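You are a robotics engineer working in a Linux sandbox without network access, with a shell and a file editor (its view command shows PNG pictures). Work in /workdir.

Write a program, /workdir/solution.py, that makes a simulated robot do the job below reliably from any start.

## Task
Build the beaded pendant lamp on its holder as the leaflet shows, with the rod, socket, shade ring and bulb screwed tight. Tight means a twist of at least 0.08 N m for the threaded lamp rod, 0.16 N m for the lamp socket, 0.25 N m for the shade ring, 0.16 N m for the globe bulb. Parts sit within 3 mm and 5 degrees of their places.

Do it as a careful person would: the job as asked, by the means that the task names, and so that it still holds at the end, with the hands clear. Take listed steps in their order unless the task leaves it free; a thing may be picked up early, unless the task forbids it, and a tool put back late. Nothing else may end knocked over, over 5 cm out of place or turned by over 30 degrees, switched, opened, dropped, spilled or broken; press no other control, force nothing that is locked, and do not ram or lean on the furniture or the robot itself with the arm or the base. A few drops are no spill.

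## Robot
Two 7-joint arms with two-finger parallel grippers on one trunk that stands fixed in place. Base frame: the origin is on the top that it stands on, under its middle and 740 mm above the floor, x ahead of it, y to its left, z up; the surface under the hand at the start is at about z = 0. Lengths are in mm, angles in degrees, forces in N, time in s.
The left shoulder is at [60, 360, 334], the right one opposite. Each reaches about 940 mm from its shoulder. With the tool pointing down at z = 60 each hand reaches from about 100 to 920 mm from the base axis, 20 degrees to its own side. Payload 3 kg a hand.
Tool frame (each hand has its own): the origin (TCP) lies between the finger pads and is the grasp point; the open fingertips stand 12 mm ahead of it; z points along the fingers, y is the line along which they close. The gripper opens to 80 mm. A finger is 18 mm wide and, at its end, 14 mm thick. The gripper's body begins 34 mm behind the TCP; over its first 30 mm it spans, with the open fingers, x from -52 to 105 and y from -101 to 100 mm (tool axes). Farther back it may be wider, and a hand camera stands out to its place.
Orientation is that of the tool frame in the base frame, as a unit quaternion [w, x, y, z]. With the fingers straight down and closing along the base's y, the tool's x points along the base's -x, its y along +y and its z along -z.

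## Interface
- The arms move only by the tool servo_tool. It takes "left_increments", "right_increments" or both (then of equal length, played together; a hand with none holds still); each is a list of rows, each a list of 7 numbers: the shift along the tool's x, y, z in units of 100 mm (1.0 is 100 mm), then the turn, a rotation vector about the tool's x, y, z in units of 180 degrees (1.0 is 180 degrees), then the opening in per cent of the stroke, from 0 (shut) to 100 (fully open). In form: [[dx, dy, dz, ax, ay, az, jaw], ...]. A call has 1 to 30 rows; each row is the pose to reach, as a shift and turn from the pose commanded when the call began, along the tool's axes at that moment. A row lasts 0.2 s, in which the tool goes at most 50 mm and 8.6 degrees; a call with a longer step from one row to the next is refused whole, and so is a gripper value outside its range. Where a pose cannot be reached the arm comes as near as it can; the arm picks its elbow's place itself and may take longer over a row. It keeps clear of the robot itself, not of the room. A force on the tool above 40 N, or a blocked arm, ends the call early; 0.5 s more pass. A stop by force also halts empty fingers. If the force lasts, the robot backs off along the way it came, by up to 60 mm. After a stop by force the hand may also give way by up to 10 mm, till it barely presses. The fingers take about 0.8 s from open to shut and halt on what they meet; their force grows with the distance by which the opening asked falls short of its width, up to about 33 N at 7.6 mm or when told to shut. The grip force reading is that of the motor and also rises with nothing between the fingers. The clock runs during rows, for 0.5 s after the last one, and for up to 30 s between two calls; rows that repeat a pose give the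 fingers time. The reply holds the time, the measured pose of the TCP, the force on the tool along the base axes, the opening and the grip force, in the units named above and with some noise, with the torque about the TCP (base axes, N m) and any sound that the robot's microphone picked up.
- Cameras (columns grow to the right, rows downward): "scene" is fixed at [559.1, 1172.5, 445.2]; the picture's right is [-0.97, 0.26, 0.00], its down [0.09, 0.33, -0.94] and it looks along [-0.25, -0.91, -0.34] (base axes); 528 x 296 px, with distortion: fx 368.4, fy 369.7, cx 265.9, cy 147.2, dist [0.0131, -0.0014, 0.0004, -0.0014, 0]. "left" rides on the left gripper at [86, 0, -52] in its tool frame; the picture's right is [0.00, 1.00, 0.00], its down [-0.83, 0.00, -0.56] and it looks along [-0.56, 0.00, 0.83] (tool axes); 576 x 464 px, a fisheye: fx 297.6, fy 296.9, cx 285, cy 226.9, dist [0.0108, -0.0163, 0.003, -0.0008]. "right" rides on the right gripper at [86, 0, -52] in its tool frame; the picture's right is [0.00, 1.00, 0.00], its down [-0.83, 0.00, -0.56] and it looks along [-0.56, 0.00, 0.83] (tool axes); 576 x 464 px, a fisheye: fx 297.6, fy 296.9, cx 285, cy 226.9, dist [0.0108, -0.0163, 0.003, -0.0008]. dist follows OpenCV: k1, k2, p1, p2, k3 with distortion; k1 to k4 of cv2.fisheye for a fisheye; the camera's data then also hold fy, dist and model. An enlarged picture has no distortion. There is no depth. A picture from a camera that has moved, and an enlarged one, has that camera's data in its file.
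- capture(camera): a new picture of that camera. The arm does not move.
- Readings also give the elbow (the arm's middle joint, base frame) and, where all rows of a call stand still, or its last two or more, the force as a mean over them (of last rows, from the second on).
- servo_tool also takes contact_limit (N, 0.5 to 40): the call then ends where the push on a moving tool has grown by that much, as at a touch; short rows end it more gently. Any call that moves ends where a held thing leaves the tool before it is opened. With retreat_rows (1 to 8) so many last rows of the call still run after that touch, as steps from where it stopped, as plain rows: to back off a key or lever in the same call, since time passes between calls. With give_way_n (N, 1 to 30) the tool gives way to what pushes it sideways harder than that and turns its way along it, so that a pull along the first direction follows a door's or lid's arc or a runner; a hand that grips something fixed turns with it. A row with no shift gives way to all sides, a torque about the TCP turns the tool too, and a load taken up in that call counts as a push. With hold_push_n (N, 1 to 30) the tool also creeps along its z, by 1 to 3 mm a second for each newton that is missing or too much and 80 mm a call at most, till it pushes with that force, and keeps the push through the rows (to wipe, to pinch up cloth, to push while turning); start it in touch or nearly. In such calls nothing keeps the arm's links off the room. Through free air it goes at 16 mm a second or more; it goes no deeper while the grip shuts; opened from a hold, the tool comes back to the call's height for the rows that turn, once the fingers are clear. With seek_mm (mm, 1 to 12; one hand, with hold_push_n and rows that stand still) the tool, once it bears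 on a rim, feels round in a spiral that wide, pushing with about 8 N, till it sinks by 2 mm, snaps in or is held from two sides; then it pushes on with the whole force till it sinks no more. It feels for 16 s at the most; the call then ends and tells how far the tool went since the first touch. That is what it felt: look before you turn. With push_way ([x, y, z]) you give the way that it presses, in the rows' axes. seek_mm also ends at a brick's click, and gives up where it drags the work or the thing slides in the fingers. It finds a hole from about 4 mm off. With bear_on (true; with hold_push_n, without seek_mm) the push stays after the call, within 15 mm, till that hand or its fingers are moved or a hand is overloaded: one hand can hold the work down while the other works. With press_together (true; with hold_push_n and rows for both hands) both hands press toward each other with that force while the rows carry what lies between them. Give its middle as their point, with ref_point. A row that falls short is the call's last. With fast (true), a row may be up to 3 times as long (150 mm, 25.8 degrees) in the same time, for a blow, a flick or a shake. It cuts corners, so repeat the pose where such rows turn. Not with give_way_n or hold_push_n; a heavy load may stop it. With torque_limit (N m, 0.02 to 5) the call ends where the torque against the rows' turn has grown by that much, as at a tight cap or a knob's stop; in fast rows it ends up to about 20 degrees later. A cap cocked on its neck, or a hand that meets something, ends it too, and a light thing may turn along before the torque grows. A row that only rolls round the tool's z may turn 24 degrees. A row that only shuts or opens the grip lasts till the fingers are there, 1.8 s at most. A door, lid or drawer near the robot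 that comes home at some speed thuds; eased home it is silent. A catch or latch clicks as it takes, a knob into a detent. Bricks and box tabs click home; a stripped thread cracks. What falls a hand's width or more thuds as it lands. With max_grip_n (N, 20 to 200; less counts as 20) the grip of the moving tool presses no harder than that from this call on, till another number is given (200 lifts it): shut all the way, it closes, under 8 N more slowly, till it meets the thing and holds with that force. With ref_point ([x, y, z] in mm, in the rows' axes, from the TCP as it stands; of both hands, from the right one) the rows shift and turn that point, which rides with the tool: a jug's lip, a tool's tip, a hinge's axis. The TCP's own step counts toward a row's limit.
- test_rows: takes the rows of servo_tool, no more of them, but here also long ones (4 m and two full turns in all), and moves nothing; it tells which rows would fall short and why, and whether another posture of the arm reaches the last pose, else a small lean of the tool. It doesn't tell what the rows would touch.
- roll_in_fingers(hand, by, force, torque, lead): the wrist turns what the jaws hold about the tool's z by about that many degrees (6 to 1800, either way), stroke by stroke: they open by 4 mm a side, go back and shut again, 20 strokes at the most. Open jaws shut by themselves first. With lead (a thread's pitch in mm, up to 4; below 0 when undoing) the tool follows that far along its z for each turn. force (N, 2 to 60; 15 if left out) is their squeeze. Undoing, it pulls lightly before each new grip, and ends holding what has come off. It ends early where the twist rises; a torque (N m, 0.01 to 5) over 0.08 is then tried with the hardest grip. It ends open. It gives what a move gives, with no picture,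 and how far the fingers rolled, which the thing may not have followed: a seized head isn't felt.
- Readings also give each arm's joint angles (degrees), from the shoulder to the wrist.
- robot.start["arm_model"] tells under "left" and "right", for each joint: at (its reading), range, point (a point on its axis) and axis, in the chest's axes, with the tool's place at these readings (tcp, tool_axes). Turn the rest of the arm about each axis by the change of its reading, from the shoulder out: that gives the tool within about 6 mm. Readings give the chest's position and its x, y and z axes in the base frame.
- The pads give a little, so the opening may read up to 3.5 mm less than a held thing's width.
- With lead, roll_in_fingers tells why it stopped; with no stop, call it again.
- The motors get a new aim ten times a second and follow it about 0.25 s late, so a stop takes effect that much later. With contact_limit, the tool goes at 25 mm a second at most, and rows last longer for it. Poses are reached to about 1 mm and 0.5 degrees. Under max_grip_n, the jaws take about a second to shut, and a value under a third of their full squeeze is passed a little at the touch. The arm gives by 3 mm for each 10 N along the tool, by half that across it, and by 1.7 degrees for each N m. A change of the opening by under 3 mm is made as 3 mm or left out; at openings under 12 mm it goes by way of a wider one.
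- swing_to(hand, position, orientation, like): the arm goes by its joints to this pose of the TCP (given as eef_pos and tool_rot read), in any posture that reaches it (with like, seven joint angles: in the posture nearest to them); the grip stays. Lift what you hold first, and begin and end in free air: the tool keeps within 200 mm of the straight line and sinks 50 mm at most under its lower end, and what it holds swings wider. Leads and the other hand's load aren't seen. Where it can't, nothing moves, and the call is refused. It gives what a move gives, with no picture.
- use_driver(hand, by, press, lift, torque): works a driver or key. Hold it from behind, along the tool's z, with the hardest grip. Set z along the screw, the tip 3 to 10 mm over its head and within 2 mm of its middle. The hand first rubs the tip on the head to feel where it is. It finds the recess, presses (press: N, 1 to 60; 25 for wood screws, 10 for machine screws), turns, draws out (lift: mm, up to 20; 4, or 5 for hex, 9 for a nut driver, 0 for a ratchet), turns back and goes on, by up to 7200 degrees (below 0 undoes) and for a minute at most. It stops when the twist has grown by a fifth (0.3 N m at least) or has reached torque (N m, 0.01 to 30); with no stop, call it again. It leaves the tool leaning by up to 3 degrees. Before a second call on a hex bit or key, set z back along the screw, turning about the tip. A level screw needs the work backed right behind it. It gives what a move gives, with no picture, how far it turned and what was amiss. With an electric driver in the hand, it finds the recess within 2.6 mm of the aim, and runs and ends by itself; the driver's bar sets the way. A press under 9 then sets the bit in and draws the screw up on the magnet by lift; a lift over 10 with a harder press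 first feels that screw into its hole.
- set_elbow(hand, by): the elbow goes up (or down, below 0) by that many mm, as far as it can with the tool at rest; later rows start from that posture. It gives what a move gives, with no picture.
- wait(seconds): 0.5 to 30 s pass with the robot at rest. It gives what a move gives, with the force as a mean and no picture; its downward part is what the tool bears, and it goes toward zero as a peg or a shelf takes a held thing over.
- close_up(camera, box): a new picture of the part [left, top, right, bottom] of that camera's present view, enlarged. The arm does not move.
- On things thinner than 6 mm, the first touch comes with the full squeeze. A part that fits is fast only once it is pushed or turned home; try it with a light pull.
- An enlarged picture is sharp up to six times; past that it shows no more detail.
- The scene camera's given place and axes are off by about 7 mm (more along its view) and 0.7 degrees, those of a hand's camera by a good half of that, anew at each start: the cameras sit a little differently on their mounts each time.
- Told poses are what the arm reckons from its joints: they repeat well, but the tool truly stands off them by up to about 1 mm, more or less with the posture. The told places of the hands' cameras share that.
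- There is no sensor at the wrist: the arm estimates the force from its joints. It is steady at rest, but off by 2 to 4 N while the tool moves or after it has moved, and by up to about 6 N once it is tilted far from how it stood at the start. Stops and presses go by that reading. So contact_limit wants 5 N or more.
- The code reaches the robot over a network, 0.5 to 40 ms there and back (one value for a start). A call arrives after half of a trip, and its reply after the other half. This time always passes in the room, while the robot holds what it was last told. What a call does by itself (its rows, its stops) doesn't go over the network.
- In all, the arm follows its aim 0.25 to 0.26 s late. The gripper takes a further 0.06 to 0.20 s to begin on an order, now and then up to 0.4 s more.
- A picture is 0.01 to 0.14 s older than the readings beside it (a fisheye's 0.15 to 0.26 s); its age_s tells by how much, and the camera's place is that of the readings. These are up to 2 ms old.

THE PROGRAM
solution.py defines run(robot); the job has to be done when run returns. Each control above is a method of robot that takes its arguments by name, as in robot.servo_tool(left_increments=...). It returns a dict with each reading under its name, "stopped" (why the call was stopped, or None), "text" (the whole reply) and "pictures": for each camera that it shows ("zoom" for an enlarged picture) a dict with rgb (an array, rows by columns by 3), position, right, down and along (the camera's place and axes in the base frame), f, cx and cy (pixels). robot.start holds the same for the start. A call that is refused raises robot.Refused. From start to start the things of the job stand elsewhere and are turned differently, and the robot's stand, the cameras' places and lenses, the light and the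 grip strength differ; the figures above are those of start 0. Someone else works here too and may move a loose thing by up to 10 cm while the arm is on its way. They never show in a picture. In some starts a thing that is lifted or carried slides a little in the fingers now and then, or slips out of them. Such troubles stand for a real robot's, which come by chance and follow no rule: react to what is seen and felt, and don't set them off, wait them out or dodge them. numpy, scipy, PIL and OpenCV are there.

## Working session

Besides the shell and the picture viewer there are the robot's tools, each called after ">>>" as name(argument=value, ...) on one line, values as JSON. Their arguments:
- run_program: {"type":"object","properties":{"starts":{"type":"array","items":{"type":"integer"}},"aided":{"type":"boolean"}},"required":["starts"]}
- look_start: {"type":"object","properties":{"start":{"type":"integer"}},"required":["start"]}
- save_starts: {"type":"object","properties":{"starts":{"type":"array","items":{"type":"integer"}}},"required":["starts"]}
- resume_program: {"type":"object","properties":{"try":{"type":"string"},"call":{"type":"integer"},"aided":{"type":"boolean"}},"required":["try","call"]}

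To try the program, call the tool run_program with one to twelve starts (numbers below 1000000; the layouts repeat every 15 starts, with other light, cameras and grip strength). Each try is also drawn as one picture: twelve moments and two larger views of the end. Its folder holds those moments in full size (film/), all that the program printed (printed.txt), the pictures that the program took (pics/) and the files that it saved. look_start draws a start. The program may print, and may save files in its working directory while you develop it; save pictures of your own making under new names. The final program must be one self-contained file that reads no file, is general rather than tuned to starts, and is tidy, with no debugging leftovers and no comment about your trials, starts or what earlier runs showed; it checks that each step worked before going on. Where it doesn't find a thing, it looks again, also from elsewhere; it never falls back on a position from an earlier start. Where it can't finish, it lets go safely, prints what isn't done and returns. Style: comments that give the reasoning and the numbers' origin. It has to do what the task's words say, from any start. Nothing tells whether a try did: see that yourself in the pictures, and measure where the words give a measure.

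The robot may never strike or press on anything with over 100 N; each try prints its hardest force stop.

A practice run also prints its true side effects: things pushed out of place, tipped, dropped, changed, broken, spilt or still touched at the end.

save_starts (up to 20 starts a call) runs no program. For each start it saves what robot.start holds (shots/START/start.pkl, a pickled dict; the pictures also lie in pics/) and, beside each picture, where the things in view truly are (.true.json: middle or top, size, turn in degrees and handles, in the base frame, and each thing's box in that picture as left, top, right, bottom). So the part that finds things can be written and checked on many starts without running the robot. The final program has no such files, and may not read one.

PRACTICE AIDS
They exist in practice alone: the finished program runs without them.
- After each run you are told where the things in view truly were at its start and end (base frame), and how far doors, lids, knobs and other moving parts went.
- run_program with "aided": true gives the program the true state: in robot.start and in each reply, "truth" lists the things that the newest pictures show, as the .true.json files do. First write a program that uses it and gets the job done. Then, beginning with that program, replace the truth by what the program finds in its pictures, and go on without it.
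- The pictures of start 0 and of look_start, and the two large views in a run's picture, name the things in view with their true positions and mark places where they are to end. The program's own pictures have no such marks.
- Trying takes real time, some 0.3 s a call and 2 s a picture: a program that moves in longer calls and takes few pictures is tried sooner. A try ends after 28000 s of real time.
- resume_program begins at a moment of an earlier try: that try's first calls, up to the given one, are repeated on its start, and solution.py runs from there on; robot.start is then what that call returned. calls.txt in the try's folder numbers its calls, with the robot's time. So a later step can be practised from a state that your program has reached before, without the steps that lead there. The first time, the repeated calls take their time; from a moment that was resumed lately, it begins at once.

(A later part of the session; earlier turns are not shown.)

```bash
cd /workdir && cat src/60_job.py
```

```text
# ---------------------------------------------------------------- the job

# How the tool may lean against a part's axis, about its closing line. Small leans help near an
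# arm's foot; large ones take a part that lies on its side, and stand it up over the lamp; the
# last two take one that is upside down. The rod has those at which the camera sees its lower end.
LEANS = (0, -15, 20, 40, 47, -8, -30, -45, 60, -60, 75, -75, 85, -85, 150, -150)
ROD_LEANS = (0, -15, 20, 40, 47, -8, -30, 75, 85)
ANYHOW = 200    # in place of a lean: any grip that serves to carry a fallen part into the open


def in_tool(pose, place, axes):
    return Pose((pose.foot - place) @ axes, pose.axis @ axes)


def in_base(hold, place, axes):
    return Pose(place + axes @ hold.foot, axes @ hold.axis)


def upright(axis):
    """The tool's axes, all the way round, in which a direction given in them points up."""
    return turn(UP, YAWS) @ turn_onto(DOWN @ axis, UP) @ DOWN


def headroom(axes):
    """How high the TCP must be for the fingertips (12 mm ahead, 18 mm wide) to clear a level
    by 1.5 mm, and for the corner of the gripper's body to clear it by 3.5 mm."""
    return np.abs(axes[:, 2]) @ [9, 0, 12] + 1.5, axes[:, 2] @ [54, 0, 35] + 3.5


def gape(part, lean):
    """How wide the jaws open to take a part."""
    return min(80, 2 * part.size + 12) if lean == ANYHOW and part not in (ROD, BULB) else part.width + 16


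def grips(thing, lean, heading):
    """The tool's places and axes for taking a thing from above with level jaws. Those round a standing
    part count from the heading, so that some lie along the board's edges."""
    part, (foot, axis) = thing.part, thing.pose
    x, y, _ = axis if abs(axis[2]) < 0.999 else heading
    yaws = YAWS + np.degrees(np.arctan2(y, x))
    along = [part.height - part.grip if 90 < abs(lean) < ANYHOW else part.grip]
    if lean != ANYHOW:
        axes = turn_onto(UP, axis) @ pointing_down(yaws, lean)
        axes = axes[(np.abs(axes[:, 2, 1]) < 0.16) & (axes[:, 2, 2] < -0.4)]
    else:       # the rod crosswise near its middle, the bulb by its globe, the others across any line
        axes = np.concatenate([pointing_down(yaws, pitch) for pitch in (0, 25, 45, 58, -25)])
        axes = axes[(np.abs(axes[:, :, 1] @ axis) < {ROD: 0.1, BULB: 0.7}.get(part, 2)) & (axis[2] < 0.99)]
        along = {ROD: range(45, 150, 13), BULB: along}.get(part, [part.height / 2])
    places = np.concatenate([foot + axis * height - axes[:, :, 1] * part.wall for height in along])
    axes = np.tile(axes, (len(along), 1, 1))
    tips, body = headroom(axes)
    raised = np.maximum(max(part.level(thing.pose), 0) + np.maximum(tips, body) - places[:, 2], 0)
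    holds = raised < tips - 2.5         # the tips still reach under the place of the grip
    return (places + raised[:, None] * UP)[holds], axes[holds]


class Builder:
    """Puts the lamp together, part by part."""

    def __init__(self, robot):
        self.rng, readings = np.random.default_rng(0), dict(robot.start)
        self.hands = left, right = [Hand(robot, readings, side, self.rng) for side in ("left", "right")]
        left.other, right.other = right, left
        self.scene = Scene(self.hands, self.rng)
        self.hand = left                # the hand at work
        self.part = self.hold = None    # what it holds, and that part's pose in tool axes
        self.gripped = self.lean = 0    # what the jaws read on taking it, and the lean they took it with
        self.axis = {}                  # for each hand, where it has last seen the lamp's axis
        self.done = 0                   # steps finished
        # Of the step at issue: where its part was last, the ways of taking it so far, and its troubles.
        self.last_seen, self.tried, self.troubles = None, Counter(), Counter()
        # A refused call, or a picture that leaves a fit nothing to work on, is a trouble like any other.
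        self.mishaps = (Trouble, robot.Refused, ValueError)

    def build(self):
        """Work through the steps. One is given up when the same trouble comes a fifth time."""
        for step in STEPS:
            self.last_seen, self.tried, self.troubles = None, Counter(), Counter()
            for hand in self.hands:
                hand.leeway = 0.0
            while True:
                try:
                    self.advance(step)
                    break
                except self.mishaps as trouble:
                    print(f"{step.part.name}: {trouble}")
                    self.troubles[str(trouble)] += 1
                    self.back_off()
                    if max(self.troubles.values()) == 5 or self.troubles.total() == 20:
                        return
            self.done += 1

    def advance(self, step):
        """Carry a step on to its end, from wherever a trouble has left it."""
        scene = self.scene
        if scene.holder is None:
            scene.survey()
        if self.part and (self.lean == ANYHOW or self.troubles.total() % 3 == 0):       # this hold won't do
            self.set_down(self.hand)
        if not self.part and len(scene.built) == self.done and not self.has_landed(step):
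            self.fetch(step)
        if self.part:
            self.put_on(step)
        if step.lead:
            self.tighten(step)

    def has_landed(self, step):
        """Whether a part that was lost at the lamp has come down on its seat."""
        scene, last = self.scene, self.last_seen
        return (last is not None and apart(last, scene.holder) < 100 and last[2] > 100
                and step.part in scene.missing() and self.check_seat(step, step.thread) is not None)

    def fetch(self, step):
        """Get the step's part into a hand that can put it on. On the way it may have to be drawn
        out from under something, stood up or set down for the other hand."""
        for _ in range(4):
            thing = self.find(step.part)
            self.last_seen = thing.middle
            hand, lean, direct = self.plan(thing, step)
            if not hand:
                self.draw_out(thing)
                continue
            self.tried[hand, lean] += 1
            self.pick(hand, thing, lean)
            if direct:
                return
            self.set_down(hand.other)
        raise Trouble("neither hand gets it to the lamp")

    def find(self, part):
        """A loose thing of that kind, if possible an upright one; it is searched for if it is missing."""
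        scene = self.scene
        if part in scene.missing():     # a part may have been moved by 100 mm, or have bounced about as far
            near, spread = (scene.holder, 400) if self.last_seen is None else (at_height(self.last_seen, 0), 120)
            scene.search(part, near, spread, fallen=self.last_seen is not None or bool(self.troubles))
        things = [thing for thing in scene.loose if thing.part is part]
        if not things:
            raise Trouble("it is nowhere to be seen")
        return max(things, key=lambda thing: (round(abs(thing.pose.axis[2]), 1), -apart(thing.middle, scene.holder)))

    # ---- planning

    def ways_to_take(self, hand, thing, lean, sweep=0.0):
        """Ways down to a grip. Where room is short, the way is too, and the pads go 4 mm off centre."""
        scene, (places, axes) = self.scene, grips(thing, lean, self.scene.board.axes[:, 0])
        solids, work = scene.round_about(but=thing), scene.lamp() if thing in scene.built else [thing]
        solids += [] if thing in scene.built else scene.lamp()
        opening = gape(thing.part, lean)
        ways = hand.approaches(places, axes, 60, solids, work, opening, sweep=sweep)
        if not ways or ways[0].cost > 60:
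            aside = 4 * np.cross(axes[:, :, 1], UP) * (not sweep and thing.part is not ROD)
            ways += hand.approaches(np.r_[places, places + aside, places - aside], np.tile(axes, (3, 1, 1)), 35,
                                    solids, work, opening, sweep=sweep)
        return sorted(ways, key=lambda way: way.cost)

    def heights(self, step, hold):
        """The lamp's top, and how low the held part's foot is taken: to just over its seat or the
        start of its thread, or till the rod, passing between the fingers, is 8 mm short of the palm."""
        top = max([thing.pose.foot[2] + thing.part.height for thing in self.scene.built], default=BUSH.height)
        return top, max(step.seat + step.thread + 1.5, top - 26 + hold.foot @ hold.axis)

    def ways_to_lamp(self, hand, step, hold):
        """Ways to lower a held part onto the lamp, upright."""
        scene, axes, (top, low) = self.scene, upright(hold.axis), self.heights(step, hold)
        return hand.approaches(scene.holder + low * UP - axes @ hold.foot, axes, top + 25 - low, scene.round_about(),
                               scene.lamp(), step.part.width + 10, step.part.balls(hold))

    def ways_to_table(self, spot, pitch):
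        """Ways to lower the held part onto a spot, as near upright as a tool pitched by no more than
        that has it. If the hand would touch down first, the part may drop the last 10 mm."""
        hand, part, hold, scene = self.hand, self.part, self.hold, self.scene
        lean = turn_vector(turn_onto(-UP, hold.axis))
        axes = upright(turn(unit(lean), min(np.linalg.norm(lean), pitch)) @ -UP)
        pose = in_base(hold, 0 * UP, axes[0])
        depth = 0.5 - part.level(pose)
        height = max(depth, *(room[0] - spot[2] for room in headroom(axes)))
        places = spot - axes @ (at_height(part.middle(pose), -height) @ axes[0])
        work = [scene.block] if spot[2] > 0 else []
        solids = [solid for solid in scene.solids() if solid not in work]
        if height > depth + 10:
            return []
        return hand.approaches(places, axes, 50, solids, work, self.gripped + 10, hand.load)

    def plan(self, thing, step):
        """Which hand, if any, takes the thing, with what lean, and whether it gets it to the lamp.
        A way that has been tried for this step counts as worse, so that another gets its turn.
        A roomy approach costs about 20, so a take and a put for under 75 need no better ones."""
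        options = []
        for lean in (*(ROD_LEANS if thing.part is ROD else LEANS), ANYHOW):
            for hand in self.hands:
                for take in self.ways_to_take(hand, thing, lean)[:1]:
                    put = lean != ANYHOW and self.ways_to_lamp(hand, step, in_tool(thing.pose, take.place, take.axes))
                    cost = take.cost + abs(lean) / 3 + apart(take.place, hand.base) / 60 + 12 * self.tried[hand, lean]
                    options += [(cost + put[0].cost, hand, lean, True)] if put else []
                    options.append((cost + 90, hand, lean, False))
            if options and min(option[0] for option in options) < 75:
                break
        return min(options, key=lambda option: option[0], default=(0, None, 0, False))[1:]

    # ---- taking and setting down

    def close_in(self, hand, thing, ways, opening):
        """Go over a thing, look at it again and bring the open fingers down by it. Gives its pose."""
        self.hand, part, scene = hand, thing.part, self.scene
        hand.move(opening=opening)
        way = hand.come_to(ways, scene.solids())
        if not way:
            raise Trouble(f"the {hand.side} arm finds no way to it")
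        shape = Among(part, scene.built[:self.done] if thing in scene.built else [])
        spread = (8, 0.5, 1.5) if part is ROD else resting_spread(thing.pose)
        _, score, pose = sight(hand.look_at(part, thing.pose, 12), shape, thing.pose, 12, spread)
        if score < SURE - 0.1:
            scene.forget(thing, 0)
            raise Trouble("it is no longer where it was")
        turned = turn_onto(thing.pose.axis, pose.axis) if angle_between(thing.pose.axis, pose.axis) > 1.5 else np.eye(3)
        was, now = (p.foot + p.axis * part.grip for p in (thing.pose, pose))
        place, axes = at_height(now + turned @ (way.place - was), way.place[2]), turned @ way.axes
        thing.pose = pose if thing in scene.loose else thing.pose
        if way.space.clearances(hand.linkage.solve(way.there, place, axes)[0])[0, 3] < -2.5:
            raise Trouble("it is closer to its neighbours than it seemed")
        hand.settle(place + way.start - way.place, axes)
        # 10 N is clear of the force reading's error, which is up to 6 N.
        if hand.move(place, step=5, contact_limit=10) and hand.place[2] > place[2] + 2.5:
            hand.move(place + way.start - way.place, step=10)
            scene.forget(thing, 170)        # a neighbour may have been moved here
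            raise Trouble("the fingers met something on their way down")
        return pose

    def pick(self, hand, thing, lean):
        """Grip a thing, check the grip by the jaws' width, and lift it."""
        part = thing.part
        pose = self.close_in(hand, thing, self.ways_to_take(hand, thing, lean), gape(part, lean))
        self.scene.forget(thing, 0)
        hand.move(opening=0, dwell=2)
        # The pads give by up to 3.5 mm; a grip across any line may meet the part's height instead.
        if abs(hand.width - part.width) > (0.65 * part.width if lean == ANYHOW else min(4, 0.7 * part.width)):
            raise Trouble("the jaws did not shut to its width")
        self.gripped, self.lean = hand.width, lean
        hold = in_tool(pose, hand.place, hand.axes)
        hold.foot[1] += part.wall - (hold.foot + hold.axis * part.grip)[1]      # the jaws have centred it
        self.part, self.hold, hand.load = part, hold, part.balls(hold)
        fallen = angle_between(pose.axis, UP) > 10 and lean != ANYHOW
        self.lift(60 + part.grip * fallen)      # a fallen part may swing down in the fingers
        if fallen:
            self.see_hold()

    def draw_out(self, thing):
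        """Hook one fingertip into a wide opening, the hand leaning away as far as its camera clears
        the table, and draw the thing 90 mm that way. The open fingers' middles are 47 mm out."""
        scene, axes = self.scene, np.tile(pointing_down(YAWS, -26), (2, 1, 1))
        out = -unit(axes[:, :, 2] * [1, 1, 0])
        places = (thing.pose.foot + 3 * out + 10 * UP - 12 * axes[:, :, 2]
                  + np.repeat([49, -49], len(YAWS))[:, None] * axes[:, :, 1])
        others = scene.lamp() + scene.round_about(but=thing)
        ends = thing.middle + np.multiply.outer([45, 90], out)
        free = np.min([solid.distance(ends) for solid in others], (0, 1)) > thing.part.radius + 5
        for hand in self.hands if thing.part in (RING, CUP) else ():
            ways = hand.approaches(places[free], axes[free], -50 * axes[free, :, 2], others, [thing], 80)
            if ways:
                self.close_in(hand, thing, ways, 80)
                hand.move(hand.aim - 90 * unit(hand.aim_axes[:, 2] * [1, 1, 0]), step=5, contact_limit=10)
                scene.forget(thing, 0)
                self.last_seen = hand.place
                self.lift(60)
                return
        for hand in self.hands:     # the next try goes closer by things, where the fingers feel their way
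            hand.leeway += 2.5
        raise Trouble("neither hand reaches it")

    def lift(self, by):
        """Straight up by that much, or as far as the arm gets."""
        hand = self.hand
        for rise in (by, by * 0.6, by * 0.3):
            if hand.reaches(hand.aim + rise * UP):
                hand.move(hand.aim + rise * UP, step=15)
                return

    def holds(self):
        """Whether the part is still in the jaws, which would have shut further without it."""
        return self.part is not None and self.hand.width > self.gripped - min(5, 0.7 * self.gripped)

    def let_go(self):
        self.hand.move(opening=self.gripped + 10, dwell=3)
        self.part, self.hand.load = None, NO_BALLS

    def back_off(self):
        """After trouble: note a part as lost if it is, and get the hand out of the way."""
        hand = self.hand
        if not self.holds():
            if self.part:
                self.last_seen = hand.place
            self.part, hand.load = None, NO_BALLS
            hand.move(opening=max(hand.width + 10, hand.opening), dwell=3)
        try:
            self.lift(60)
        except Trouble:
            self.back_off()

    def set_down(self, taker):
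        """Stand the held part in its hole, or on a free spot where the taker gets at it. Where the
        table is in a leaning hand's way, the hand leans less, and the part is left to settle."""
        hand, part, scene = self.hand, self.part, self.scene
        tries = [([scene.holes[part].foot], 180)] if part in scene.holes else []
        tries += [(scene.free_spots(part), pitch) for pitch in (75, 60, 45, 30, 15, 0)]
        for spots, pitch in tries[-1:] if self.lean == ANYHOW else tries:
            options = []
            for spot in spots:
                put = self.ways_to_table(spot, pitch)
                if put:
                    thing = Thing(part, in_base(self.hold, put[0].place, put[0].axes))
                    takes = [way.cost for lean in (0, 75, -75) for way in self.ways_to_take(taker, thing, lean)[:1]]
                    options.append((put[0].cost + min(takes, default=200), put, spot))
                    if options[-1][0] < 60:
                        break
            _, put, spot = min(options, key=lambda option: option[0], default=(0, [], None))
            way = hand.come_to(put, scene.solids())
            if way:
                break
        else:
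            raise Trouble("there is no place to set it down")
        place, axes, stands = way.place, way.axes, angle_between(way.axes @ self.hold.axis, UP) < 1
        if stands:
            self.see_hold()
            place, axes = self.tool_for(spot, axes)
            place[2] = max(place[2], way.place[2] - 2)
        hand.settle(place + 25 * UP, axes)
        hand.move(place, step=3, contact_limit=6)
        self.let_go()
        self.last_seen = spot
        scene.loose += [Thing(part, Pose(spot, UP))] if stands else []
        self.lift(60)

    def see_hold(self):
        """Measure how the part lies in the fingers, where it may have slid, or swung about the closing line."""
        hand, part = self.hand, self.part
        pose = in_base(self.hold, hand.place, hand.axes)
        view = hand.look_at(part, pose, 8)
        if not self.holds():
            raise Trouble("it has left the fingers")
        best = sight(view, part, pose, 6, (3, 3, 2))
        if best.score < 0.55 or self.troubles:
            swings = turn(hand.axes[:, 1], np.arange(-90, 90, min(10, 400 / part.grip)))     # 7 mm at its foot
            poses = [Pose(hand.place + swing @ (pose.foot - hand.place), swing @ pose.axis) for swing in swings]
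            swung = sightings(view, part, poses, 8, (3, 3, 5))[0]
            if swung.merit > best.merit + 0.15 * abs(best.merit) + 5:
                best = swung
        if best.score < 0.35:
            raise Trouble("it isn't clear how it lies in the fingers")
        found = best.pose
        if part is ROD:     # its far end needs a close-up of its own
            top, spread = found.foot + found.axis * part.grip, (3, 1, 0.3)
            view = hand.look_at(Nut.SHAFT, found, 5)
            nut = max(map(Nut, range(0, 60, 4)), key=lambda nut: shifted(view, nut, found, 5, spread).score)
            _, score, end = sight(view, nut, found, 5, spread)
            if score > SURE:
                found = Pose(end.foot, unit(top - end.foot))
        self.hold = in_tool(found, hand.place, hand.axes)
        hand.load = part.balls(self.hold)

    def tool_for(self, foot, axes):
        """The tool's pose, near those axes, that has the held part upright with its foot there.
        A tilt under 1.5 degrees of a short part is within what the camera can tell."""
        axis = axes @ self.hold.axis
        if angle_between(axis, UP) > 12:        # the way there has to be planned anew
            raise Trouble("it has swung in the fingers")
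        if self.part is ROD or angle_between(axis, UP) > 1.5:
            axes = turn_onto(axis, UP) @ axes
        return foot - axes @ self.hold.foot, axes

    # ---- on the lamp

    def see_lamp(self):
        """Where the lamp's axis is by this arm's reckoning. The hand steps aside till its camera is
        right over the lamp, so that an error in height does not count, or as far as it still sees it."""
        hand, built = self.hand, self.scene.built
        tops = {thing.part: thing.pose.foot[2] + thing.part.height for thing in built}
        shape, top = (SOCKET, tops[SOCKET]) if SOCKET in tops else (TIP, tops[ROD]) if built else (BUSH, BUSH.height)
        pose = Pose(self.axis.get(hand, self.scene.holder) + (top - shape.height) * UP, UP)
        towards = at_height(pose.foot, top) - hand.aim - hand.aim_axes @ LENS
        aside = at_height(towards, 0) * max(1, (self.part.radius + 25) / np.hypot(*towards[:2]))
        space = hand.space(self.scene.solids())
        for shift in np.outer([1, 0.85, 0.7, 0.55, 0.4], aside):
            posture, ok = hand.linkage.solve(hand.joints, hand.aim + shift, hand.aim_axes)
            if (angle_between(towards - shift, hand.aim_axes @ GAZE) < 37       # the picture ends at 44 degrees
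                    and ok[0] and space.gap(posture)[0] > 3 and hand.reaches(hand.aim + shift)):
                hand.move(hand.aim + shift)
                break
        _, score, found = sight(hand.look_at(shape, pose, 6), shape, pose, 4, (3, 0.5, 0.1))
        self.axis[hand] = at_height(found.foot if score > SURE else pose.foot, 0)
        return self.axis[hand]

    def put_on(self, step):
        """Bring the held part over the lamp, lower it on and let it go. The chamfers take up about
        a millimetre, so lamp and part are measured by the same camera, whose errors then cancel."""
        hand, part, scene = self.hand, step.part, self.scene
        way = hand.come_to(self.ways_to_lamp(hand, step, self.hold), scene.solids())
        if not way:
            raise Trouble(f"the {hand.side} arm finds no way to the lamp")
        axis = self.see_lamp()
        hand.settle(way.start, way.axes)
        self.see_hold()
        top, low = self.heights(step, self.hold)
        hand.settle(*self.tool_for(axis + (top + 8) * UP, way.axes))
        hand.move(hand.aim - (top + 8 - low) * UP, step=2.5, contact_limit=7)

        def short():
            return in_base(self.hold, hand.place, hand.axes).foot[2] > low + 2.5

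        if short() and part is not ROD:     # feel for the hole; the rod would only swing in the fingers
            hand.move(hold_push_n=8, seek_mm=5, push_way=(-UP @ hand.axes).tolist())
        if short() or not self.holds():
            raise Trouble("it does not go on")
        self.let_go()
        self.last_seen = hand.place
        hand.move(at_height(hand.aim, max(top, hand.aim[2] + 15) + 45), step=15)
        if self.check_seat(step, step.thread) is None:
            raise Trouble("it is not on its seat")

    def check_seat(self, step, above):
        """Look for the step's part about so many mm above its seat, and note it as built or not.
        Gives how far above it is, or None. If the view from here leaves doubt, a camera goes round."""
        scene, part = self.scene, step.part
        del scene.built[self.done:]
        pose = Pose(self.axis.get(self.hand, scene.holder) + (step.seat + above) * UP, UP)
        thing, hand = Thing(part, pose), self.hand
        shape = TIP if part is ROD else part        # the rod's shaft tells nothing of its height
        pose = Pose(pose.foot + (part.height - shape.height) * UP, UP)
        for yaws in (None, YAWS[:18], YAWS[18:]):
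            if yaws is not None:        # from 50 degrees up, a camera still sees the shade's floor
                eyes = thing.middle + 230 * slanted(yaws, 40)
                hand = scene.look_from(eyes, thing.middle, YAWS[::3], scene.solids() + [thing])
            if hand:
                _, score, found = sight(hand.look_at(shape, pose, 8), Among(shape, scene.built), pose, 5, (1, 3, 0.5))
                seen = above + found.foot[2] - pose.foot[2]
                if score > SURE and seen < step.thread + 4:
                    scene.built.append(thing)
                    return seen
        return None

    def tighten(self, step):
        """Take the newest part along its axis and screw it down till the twist has risen."""
        thing = self.scene.built[-1]
        for sweep in (85, 50, 30):
            choice = [(hand, self.ways_to_take(hand, thing, 0, sweep)) for hand in self.hands]
            choice = [(hand, ways) for hand, ways in choice if ways]
            if choice:
                break
        else:
            raise Trouble("neither hand has room to turn it")
        hand, ways = min(choice, key=lambda pair: (pair[1][0].cost - 10 * (pair[0] is self.hand)
                                                   + 12 * self.tried[pair[0]]))
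        self.tried[hand] += 1
        self.close_in(hand, thing, ways, gape(step.part, 0))
        expected, rolled = 360 * step.thread / step.lead, 0
        for _ in range(30):
            # Past the thread's end the pads are slipping, so the twist asked for comes down.
            torque = step.torque * (1 if rolled < 1.2 * expected else 0.75)
            stopped = hand.order("roll_in_fingers", hand=hand.side, by=1800, force=20, torque=torque, lead=step.lead)
            more = abs(hand.readings["fingers rolled"])
            rolled += more
            # A stop well before the thread's end counts only if the next grip cannot turn the part either.
            if stopped and (more < 30 or rolled > 0.85 * expected) or rolled > 1.5 * expected + 1000:
                break
        hand.take_stock()
        hand.opening = hand.width
        self.lift(60)
        above = self.check_seat(step, 0)        # the picture gives it within 3 mm
        if above is None or above > 0.6 * step.thread or "twist" not in stopped:
            self.check_seat(step, step.thread if above is None else above)
            raise Trouble(f"it is not screwed tight ({stopped or 'the twist has not risen'})")

    def finish(self):
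        """Let go of what is still held, if need be right below where it is, and take the hand clear."""
        for release in (lambda: self.set_down(self.hand), self.lower):
            try:
                if self.holds():
                    release()
            except self.mishaps as trouble:
                print(trouble)
        self.back_off()

    def lower(self):
        """Straight down till something bears the held part, and let it go."""
        self.hand.move(at_height(self.hand.aim, 10), contact_limit=6)
        self.let_go()


def run(robot):
    """Build the lamp, leave the hands empty and clear, and say how far it got."""
    builder = Builder(robot)
    builder.build()
    builder.finish()
    left = [step.part.name for step in STEPS[builder.done:]]
    print("Not done: " + ", ".join(left) if left else "The lamp is built.")
```

```bash
cd /workdir && cat src/30_hand.py src/46_fixtures.py; sed -n 42,135p src/50_scene.py
```

```text
# ---------------------------------------------------------------- moving one arm

# Rest postures: the upper arm near upright and the hand folded in or raised. The shoulder is
# twice as wide as it is deep, so it is also tried twisted against the forearm's heading.
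RESTS = np.array([[heading - twist, lean, twist, elbow, 0, wrist, -45]
                  for heading in range(-105, 76, 15) for twist in (-90, -45, 0, 45, 90) if heading - twist > -160
                  for lean, elbow, wrist in ((-25, 130, 75), (-20, 95, 90), (-15, 70, 90), (15, 70, 90))
                  if heading - twist < 160], float)


class Hand:
    """One arm with its gripper. The readings are shared and always the newest."""

    def __init__(self, robot, readings, side, rng):
        self.robot, self.readings, self.side, self.rng = robot, readings, side, rng
        self.linkage = Linkage(robot.start, side)
        self.base = at_height(self.linkage.point[1], 0)
        self.other = None           # the other hand
        self.load = NO_BALLS        # what it carries, as balls in tool axes
        self.opening = self.width
        self.leeway = 0.0           # see Space
        self.mount = np.zeros(6)    # how its camera truly sits, see View
        self.top_colour = None      # how the bare top looks to it
        self.take_stock()

    def read(self, name):
        return np.array(self.readings[f"{self.side}_{name}"], float)

    @property
    def place(self):
        return self.read("eef_pos")

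    @property
    def axes(self):
        return Rotation.from_quat(np.roll(self.read("tool_rot"), -1)).as_matrix()

    @property
    def joints(self):
        return self.read("joint angles")

    @property
    def width(self):
        return float(self.read("gripper_width"))

    def take_stock(self):
        """Rows count from the commanded pose; where that is unknown, the measured one stands in."""
        self.aim, self.aim_axes = self.place, self.axes

    def order(self, control, **arguments):
        """Use a control; gives the reason why it stopped early, or an empty text."""
        reply = getattr(self.robot, control)(**arguments)
        self.readings.update(reply)
        stopped = reply["stopped"] or ""
        if "left the tool" in stopped:
            self.take_stock()
            raise Trouble("it slipped out of the fingers")
        return stopped

    def rows(self, place, axes, step, twist):
        """Rows for servo_tool from the commanded pose to that one, of so many mm and degrees at most."""
        shift = self.aim_axes.T @ (place - self.aim)
        roll = turn_vector(self.aim_axes.T @ axes)
        count = int(np.ceil(max(1, np.linalg.norm(shift) / step, np.linalg.norm(roll) / twist)))
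        return [[*(shift * share / 100).tolist(), *(roll * share / 180).tolist(), min(self.opening / 0.8, 100.0)]
                for share in np.arange(1, count + 1) / count]

    def move(self, place=None, axes=None, opening=None, step=20.0, twist=8.0, dwell=0, **options):
        """Straight to a pose, in rows of so many mm and degrees; gives why it stopped early."""
        place = self.aim if place is None else np.array(place, float)
        axes = self.aim_axes if axes is None else axes
        if opening is not None:
            self.opening = float(min(opening, 80))
        rows = self.rows(place, axes, max(step, np.linalg.norm(place - self.aim) / 24), twist)
        stopped = self.order("servo_tool", **{f"{self.side}_increments": rows + rows[-1:] * dwell}, **options)
        if stopped or "hold_push_n" in options or np.linalg.norm(self.place - place) > 5:
            self.take_stock()
        else:
            self.aim, self.aim_axes = place, axes
        return stopped

    def settle(self, place, axes):
        """Go to a pose in free air and take out what the arm lags behind its aim; whether it is there."""
        for _ in range(3):
            self.move(place, axes)
            if np.linalg.norm(self.place - place) < 0.6 and np.abs(turn_vector(self.axes.T @ axes)).max() < 0.4:
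                return True
            self.take_stock()
        return np.linalg.norm(self.place - place) < 2

    def reaches(self, place, axes=None):
        """Whether the controller would let the tool go straight to that pose."""
        rows = self.rows(place, self.aim_axes if axes is None else axes, 10, 8)
        return "every row is in reach" in self.robot.test_rows(**{f"{self.side}_increments": rows})["text"]

    def swing(self, posture):
        """To a nearby posture by the joints; whether the controller took it."""
        place, axes = (value[0] for value in self.linkage.pose(posture))
        try:
            stopped = self.order("swing_to", hand=self.side, position=place.tolist(), like=posture.tolist(),
                                 orientation=np.roll(Rotation.from_matrix(axes).as_quat(), 1).tolist())
        except self.robot.Refused:
            return False
        self.aim, self.aim_axes = place, axes
        if stopped:
            self.take_stock()
            raise Trouble(f"the {self.side} arm was stopped on its way ({stopped})")
        return True

    def balls(self):
        centres, radius = self.linkage.balls(self.joints, np.r_[finger_balls(self.opening), self.load])
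        return np.c_[centres[0], radius]

    def stem(self):
        """The part of the arm that cannot make way for the other one."""
        foot = self.linkage.link == 0
        return np.r_[np.c_[self.linkage.centre[foot], self.linkage.radius[foot]],
                     [[*at_height(self.base, z), 62] for z in range(170, 360, 40)]]

    def space(self, solids):
        return Space(self.linkage, solids, self.other.balls(), self.opening, self.load)

    def approaches(self, places, axes, rise, solids, work=(), opening=None, load=NO_BALLS, sweep=0.0):
        """Ways down onto one of these poses, given that the other arm makes room."""
        space = Space(self.linkage, solids, self.other.stem(), opening or self.opening, load, work, self.leeway)
        return space.approaches(places, axes, rise, self.joints, self.rng, sweep)

    def come_to(self, approaches, solids):
        """Go to the start of the best approach that works out, and give that approach, or None."""
        for enough in (35, 70, 70, 70, 70, 70):
            if not approaches:
                break
            way = approaches[0]
            self.other.make_room([self.joints, way.above, way.there, *way.rolled], solids, enough)
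            if (self.space([]).clearances(np.array([way.above, way.there]))[:, 1].min() > -5
                    and self.travel(way.above, solids) and self.settle(way.start, way.axes)
                    and self.reaches(way.place)):
                # The arm picks its elbow's place itself, some degrees off the plan.
                if way.space.clearances(self.linkage.solve(self.joints, way.place, way.axes)[0])[0, 2] > -3:
                    return way
            approaches = [other for other in approaches if np.abs(other.above - way.above).max() > 45
                          or angle_between(other.axes[:, 0], way.axes[:, 0]) > 15]
        return None

    def travel(self, posture, solids):
        """Round the solids to a posture, in legs short enough that swing_to keeps to the plan;
        whether it got there, or nearly."""
        space = self.space(solids + [Slab(0)])
        for leg in (60, 30, 30, 30, 15, 15, 15, 15):
            start, way = self.joints, space.route(self.joints, posture, self.rng)
            if not way or all(self._follow(corner, leg) for corner in way):
                return bool(way)
            if leg < 30 and np.abs(self.joints - start).max() < 1:
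                break
        # swing_to keeps a few mm farther from the robot than plain rows, which can go the rest of the way.
        return np.abs(self.joints - posture).max() < 20 and space.is_free(self.joints, posture, lambda q: -2)

    def _follow(self, corner, leg):
        """Straight to a posture in legs of that many degrees; whether all of them were taken."""
        start = self.joints
        count = int((np.abs(corner - start) * [1, 1, 1, 1, 1, 1, 0.5]).max() / leg) + 1
        for posture in np.linspace(start, corner, count + 1)[1:]:
            if not (self.swing(posture) or self.swing((self.joints + posture) / 2) and self.swing(posture)):
                # swing_to shuns tightly folded postures; plain rows take the arm out of them.
                step = (posture - self.joints) * min(1, 15 / np.abs(posture - self.joints).max())
                self.move(*(value[0] for value in self.linkage.pose(self.joints + step)), contact_limit=15)
                return False
        return True

    def make_room(self, postures, solids, enough):
        """Unless the other arm, in and between those postures, has enough room, rest where it has most."""
        centres, radius = self.other.linkage.balls(
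            np.concatenate([np.linspace(a, b, 5) for a, b in zip(postures, postures[1:])]), self.other.load)
        moving = np.r_[self.other.linkage.link > 0, np.full(len(self.other.load), True)]
        busy = np.c_[centres[:, moving].reshape(-1, 3), np.tile(radius[moving], len(centres))]
        space = Space(self.linkage, [], busy, self.opening, self.load)
        if space.clearances(self.joints[None])[0, 1] > enough:
            return
        rests = RESTS[(self.space(solids).gap(RESTS) > 25) & (self.linkage.pose(RESTS)[0][:, 2] > 380)]
        rests = np.r_[[self.joints], rests]
        score = np.minimum(space.clearances(rests)[:, 1], 70) - np.abs(rests - self.joints)[:, :4].sum(1) / 25
        score[0] += 4       # a small gain is not worth a move
        for best in np.argsort(-score)[:3]:
            if best == 0 or self.travel(rests[best], solids):
                return

    def _view(self, picture):
        return View(picture, self.mount, np.r_[TRUNK, self.balls(), self.other.balls()])

    def look(self):
        self.order("wait", seconds=0.5)     # a picture is up to 0.26 s older than its pose
        return self._view(self.robot.capture(camera=self.side)["pictures"][self.side])

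    def enlarge(self, view, point, size):
        """A close-up of what lies within size mm of a point, if that shows more than the view."""
        half = max(40, size * view.scale(point))        # past that a close-up gets no sharper
        if half > 150:
            return view
        middle = np.clip(view.project(point), half, view.size - half)
        box = np.r_[middle - half, middle + half].astype(int).tolist()
        return self._view(self.robot.close_up(camera=self.side, box=box)["pictures"]["zoom"])

    def look_at(self, shape, pose, reach):
        """A close-up that holds the shape, if that is within reach mm of the pose."""
        size = np.hypot(shape.radius, shape.height / 2) + reach + 4
        return self.enlarge(self.look(), shape.middle(pose), size)


# ---------------------------------------------------------------- the table seen from above

CELL = 5.0
PLAN = np.stack(np.meshgrid(np.arange(-400, 1000, CELL), np.arange(-900, 900, CELL), 0.0, indexing="ij"), -1)[:, :, 0]


def ramp(values, low, high):
    return np.clip((values - low) / (high - low), 0, 1)


def top_colour(views):
    """The colour of the bare top: the commonest one between the robot's feet."""
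    near = PLAN[(np.abs(PLAN[..., 0] - 90) < 140) & (np.abs(PLAN[..., 1]) < 300)][::5]
    colours = np.concatenate([sample(view.colours(), view.project(near))[view.unhidden(near)] for view in views])
    alike = np.linalg.norm(colours[::10, None, :2] - colours[:, :2], axis=2) < 0.04
    return np.median(colours[alike[alike.sum(1).argmax()]], 0)


def materials(view, top):
    """For each pixel, how much it looks like the bare top, like wood and like paper.
    Shadows shift the top's colour by up to 0.08 and darken it by 0.5; things differ by more."""
    change = view.colours() - top
    bare = 1 - ramp(np.linalg.norm(change / [0.09, 0.09, 0.7], axis=2), 0.8, 1.2)
    wood = ramp(change[..., 0] - change[..., 1], 0.28, 0.42)
    paper = (1 - bare) * (1 - wood) * ramp(change[..., 2], 0.1, 0.45)
    return np.float32(np.dstack([bare, wood, paper]))


def mean_materials(looks, points):
    """The materials at points, as a mean over the views that show them (0 where none does).
    looks holds views with their materials."""
    seen = [view.unhidden(points)[..., None] for view, _ in looks]
    total = sum(sample(image, view.project(points)) * ok for (view, image), ok in zip(looks, seen))
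    return np.float32(total / np.maximum(sum(seen), 1))


def patch(xs, ys, z, weights):
    """Marks on a level grid: x, y, z and shares of the weights for (bare, wood, paper)."""
    return [(x, y, z, *np.array(weights) / (len(xs) * len(ys))) for x in xs for y in ys]


def frame(half, z, weights):
    """Marks along the sides of a square."""
    side = np.linspace(-half, half, 7)
    return patch(side, [-half, half], z, weights) + patch([-half, half], side, z, weights)


# The holder is a board 160 mm square, with a steel strap along its x.
HOLDER_MARKS = (frame(73, 18, (0, 0.25, 0)) + frame(94, 18, (0.25, -0.5, 0))
                + patch([-40, -25, 25, 40], [0], 18, (0, -0.1, 0)) + patch([0], [-40, -25, 25, 40], 18, (0, 0.1, 0)))
# The leaflet is a sheet of 420 x 297 mm that leans back on a prop; its origin is its foot edge.
LEAN = 27.0
LEAFLET_MARKS = (patch([8], np.linspace(-195, 195, 11), 15, (0, 0, 0.25))
                 + patch([-8], np.linspace(-195, 195, 11), 0, (0.25, 0, 0))
                 + [mark for z in (40, 120, 200, 250) for x in [z * np.tan(np.radians(LEAN))]
                    for mark in patch([x], [-200, -100, 0, 100, 200], z, (0, 0, 0.125))
                    + patch([x], [-222, 222], z, (0, 0, -0.1))])


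def best_place(looks, marks, yaws):
    """Where on the top, and how turned, a thing's marks fit best: (score, place, yaw)."""
    marks = np.array(marks)
    levels = {z: np.pad(mean_materials(looks, PLAN + z * UP), ((60, 60), (60, 60), (0, 0))) for z in set(marks[:, 2])}
    layers = [levels[mark[2]] @ np.float32(mark[3:]) for mark in marks]
    best = (-np.inf, None, None)
    for yaw in yaws:
        cells = np.round(marks[:, :3] @ turn(UP, yaw).T / CELL).astype(int) + 60
        score = sum(layer[x:x + PLAN.shape[0], y:y + PLAN.shape[1]] for layer, (x, y, _) in zip(layers, cells))
        if score.max() > best[0]:
            best = (score.max(), PLAN.reshape(-1, 3)[score.argmax()], yaw)
    return best


def table_top(bare):
    """Which cells lie on the table: those within the hull of the larger stretches of bare cells."""
    bare = ndimage.binary_opening(bare, iterations=3)
    labels = ndimage.label(bare)[0]
    sizes = np.bincount(labels[bare])
    hull = cv2.convexHull(cv2.findNonZero(np.uint8(bare & (sizes[labels] > sizes.max() / 20))))
    return cv2.fillConvexPoly(np.zeros(bare.shape, np.uint8), hull, 1) > 0
class Scene:
    """What the cameras have found: the fixed things, the loose parts and the lamp so far."""

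    def __init__(self, hands, rng):
        self.hands, self.rng = hands, rng
        self.fixed, self.loose, self.built = [], [], []
        self.holes = {}         # the block's places for the rod and the bulb
        self.decoys = []        # places that have looked like a fallen part from one side only
        self.holder = self.board = self.block = self.top = None
        self.robot = [Ball(ball) for ball in np.concatenate([TRUNK] + [hand.stem() for hand in hands]) if ball[2] < 500]

    def lamp(self):
        return [self.board, Thing(BUSH, Pose(self.holder, UP))] + self.built

    def round_about(self, but=None):
        return self.fixed + [thing for thing in self.loose if thing is not but]

    def solids(self):
        return self.lamp() + self.round_about()

    def missing(self):
        return Counter(step.part for step in STEPS[len(self.built):]) - Counter(thing.part for thing in self.loose)

    def unknown(self):
        """The layer in which the missing parts may be."""
        return Slab(max(part.stands + part.height for part in self.missing()) + 10)

    def forget(self, thing, reach):
        """Count a thing as missing, and the loose ones within reach mm of it."""
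        self.built = [other for other in self.built if other is not thing]
        self.loose = [other for other in self.loose if apart(other.middle, thing.middle) > reach]

    def room(self, places):
        """How far places on the table are from the nearest thing."""
        return np.min([solid.distance(places + 8 * UP) for solid in self.solids() + self.robot], 0)

    def free_spots(self, part):
        """Places where a part may be set down, those first that lie well for both arms."""
        inside = ndimage.distance_transform_edt(np.pad(self.top, 1))[1:-1, 1:-1] * CELL
        free = (inside > part.size + 75) & (self.room(PLAN) > max(part.radius, part.size / 2) + 25)
        spots = PLAN[::6, ::6][free[::6, ::6]]
        awkward = sum((np.linalg.norm(spots - hand.base, axis=1) - 500) ** 2 for hand in self.hands)
        chosen = []
        for spot in spots[np.argsort(awkward + 0.3 * ((spots - self.holder) ** 2).sum(1))]:
            if all(apart(spot, other) > 70 for other in chosen):
                chosen.append(spot)
        return chosen[:10]

    def look_from(self, eyes, target, rolls, solids, hands=None):
        """Bring the handier camera to one of the eyes, facing the target; gives its hand, or None."""
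        axes = np.concatenate([turn(way, rolls) @ turn_onto(DOWN @ GAZE, way) @ DOWN for way in unit(target - eyes)])
        places = np.repeat(eyes, len(rolls), 0) - axes @ LENS
        choice = [(hand, hand.approaches(places, axes, 0, solids)) for hand in hands or self.hands]
        for hand, ways in sorted((pair for pair in choice if pair[1]), key=lambda pair: pair[1][0].cost):
            if hand.come_to(ways, solids):
                return hand
        return None

    def survey(self):
        """Find table, holder and leaflet from high above, and calibrate the cameras on the holder."""
        high = [Slab(280)]      # the leaflet, 265 mm, is the tallest thing
        for hand in self.hands:
            hand.move(at_height(hand.place, max(390, hand.place[2])), contact_limit=15)
        views = {hand: [] for hand in self.hands}
        # The first four stations cover what both arms reach; the others are looked from only if need be.
        for count, (x, y) in enumerate([(330, 280), (330, -280), (150, -110), (150, 130),
                                        (450, 0), (520, 450), (520, -450), (100, 600), (100, -600)], 1):
            hand = self.look_from(np.array([[x, y, 500.0]]), np.array([x + 125.0, y, 0]), np.arange(-20, 21, 10.0),
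                                  high, [self.hands[y < 0]])
            if hand:
                views[hand].append(hand.look())
                hand.top_colour = top_colour(views[hand])
            if count >= 4 and all(views.values()):
                looks = [(view, materials(view, hand.top_colour)) for hand in self.hands for view in views[hand]]
                score, place, yaw = best_place(looks, HOLDER_MARKS, np.arange(0, 180, 2))
                if score > 0.7 and self.find_leaflet(looks):
                    break
        else:
            raise Trouble("the holder or the leaflet is not to be seen")
        places = [self.gauge(hand, views[hand], place, yaw) for hand in self.hands]
        self.holder = np.mean(places, 0)
        self.board = Box(self.holder, turn(UP, yaw), [162, 162, 37])
        self.top = table_top(mean_materials(looks, PLAN)[..., 0] > 0.4)
        self.find_leaflet(looks)

    def find_leaflet(self, looks):
        """Note the leaflet as a thing to keep clear of; whether it is plain to see."""
        score, place, yaw = best_place(looks, LEAFLET_MARKS, np.arange(0, 360, 2))
        axes = turn(UP, yaw) @ turn([0, 1, 0], LEAN)
        # The box holds the sheet and its prop, with 10 mm to spare for what the fit may be off.
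        self.fixed = [Box(place + axes @ [80, 0, 148], axes, [180, 440, 317])]
        return score > 0.55

    def gauge(self, hand, far_views, place, yaw):
```

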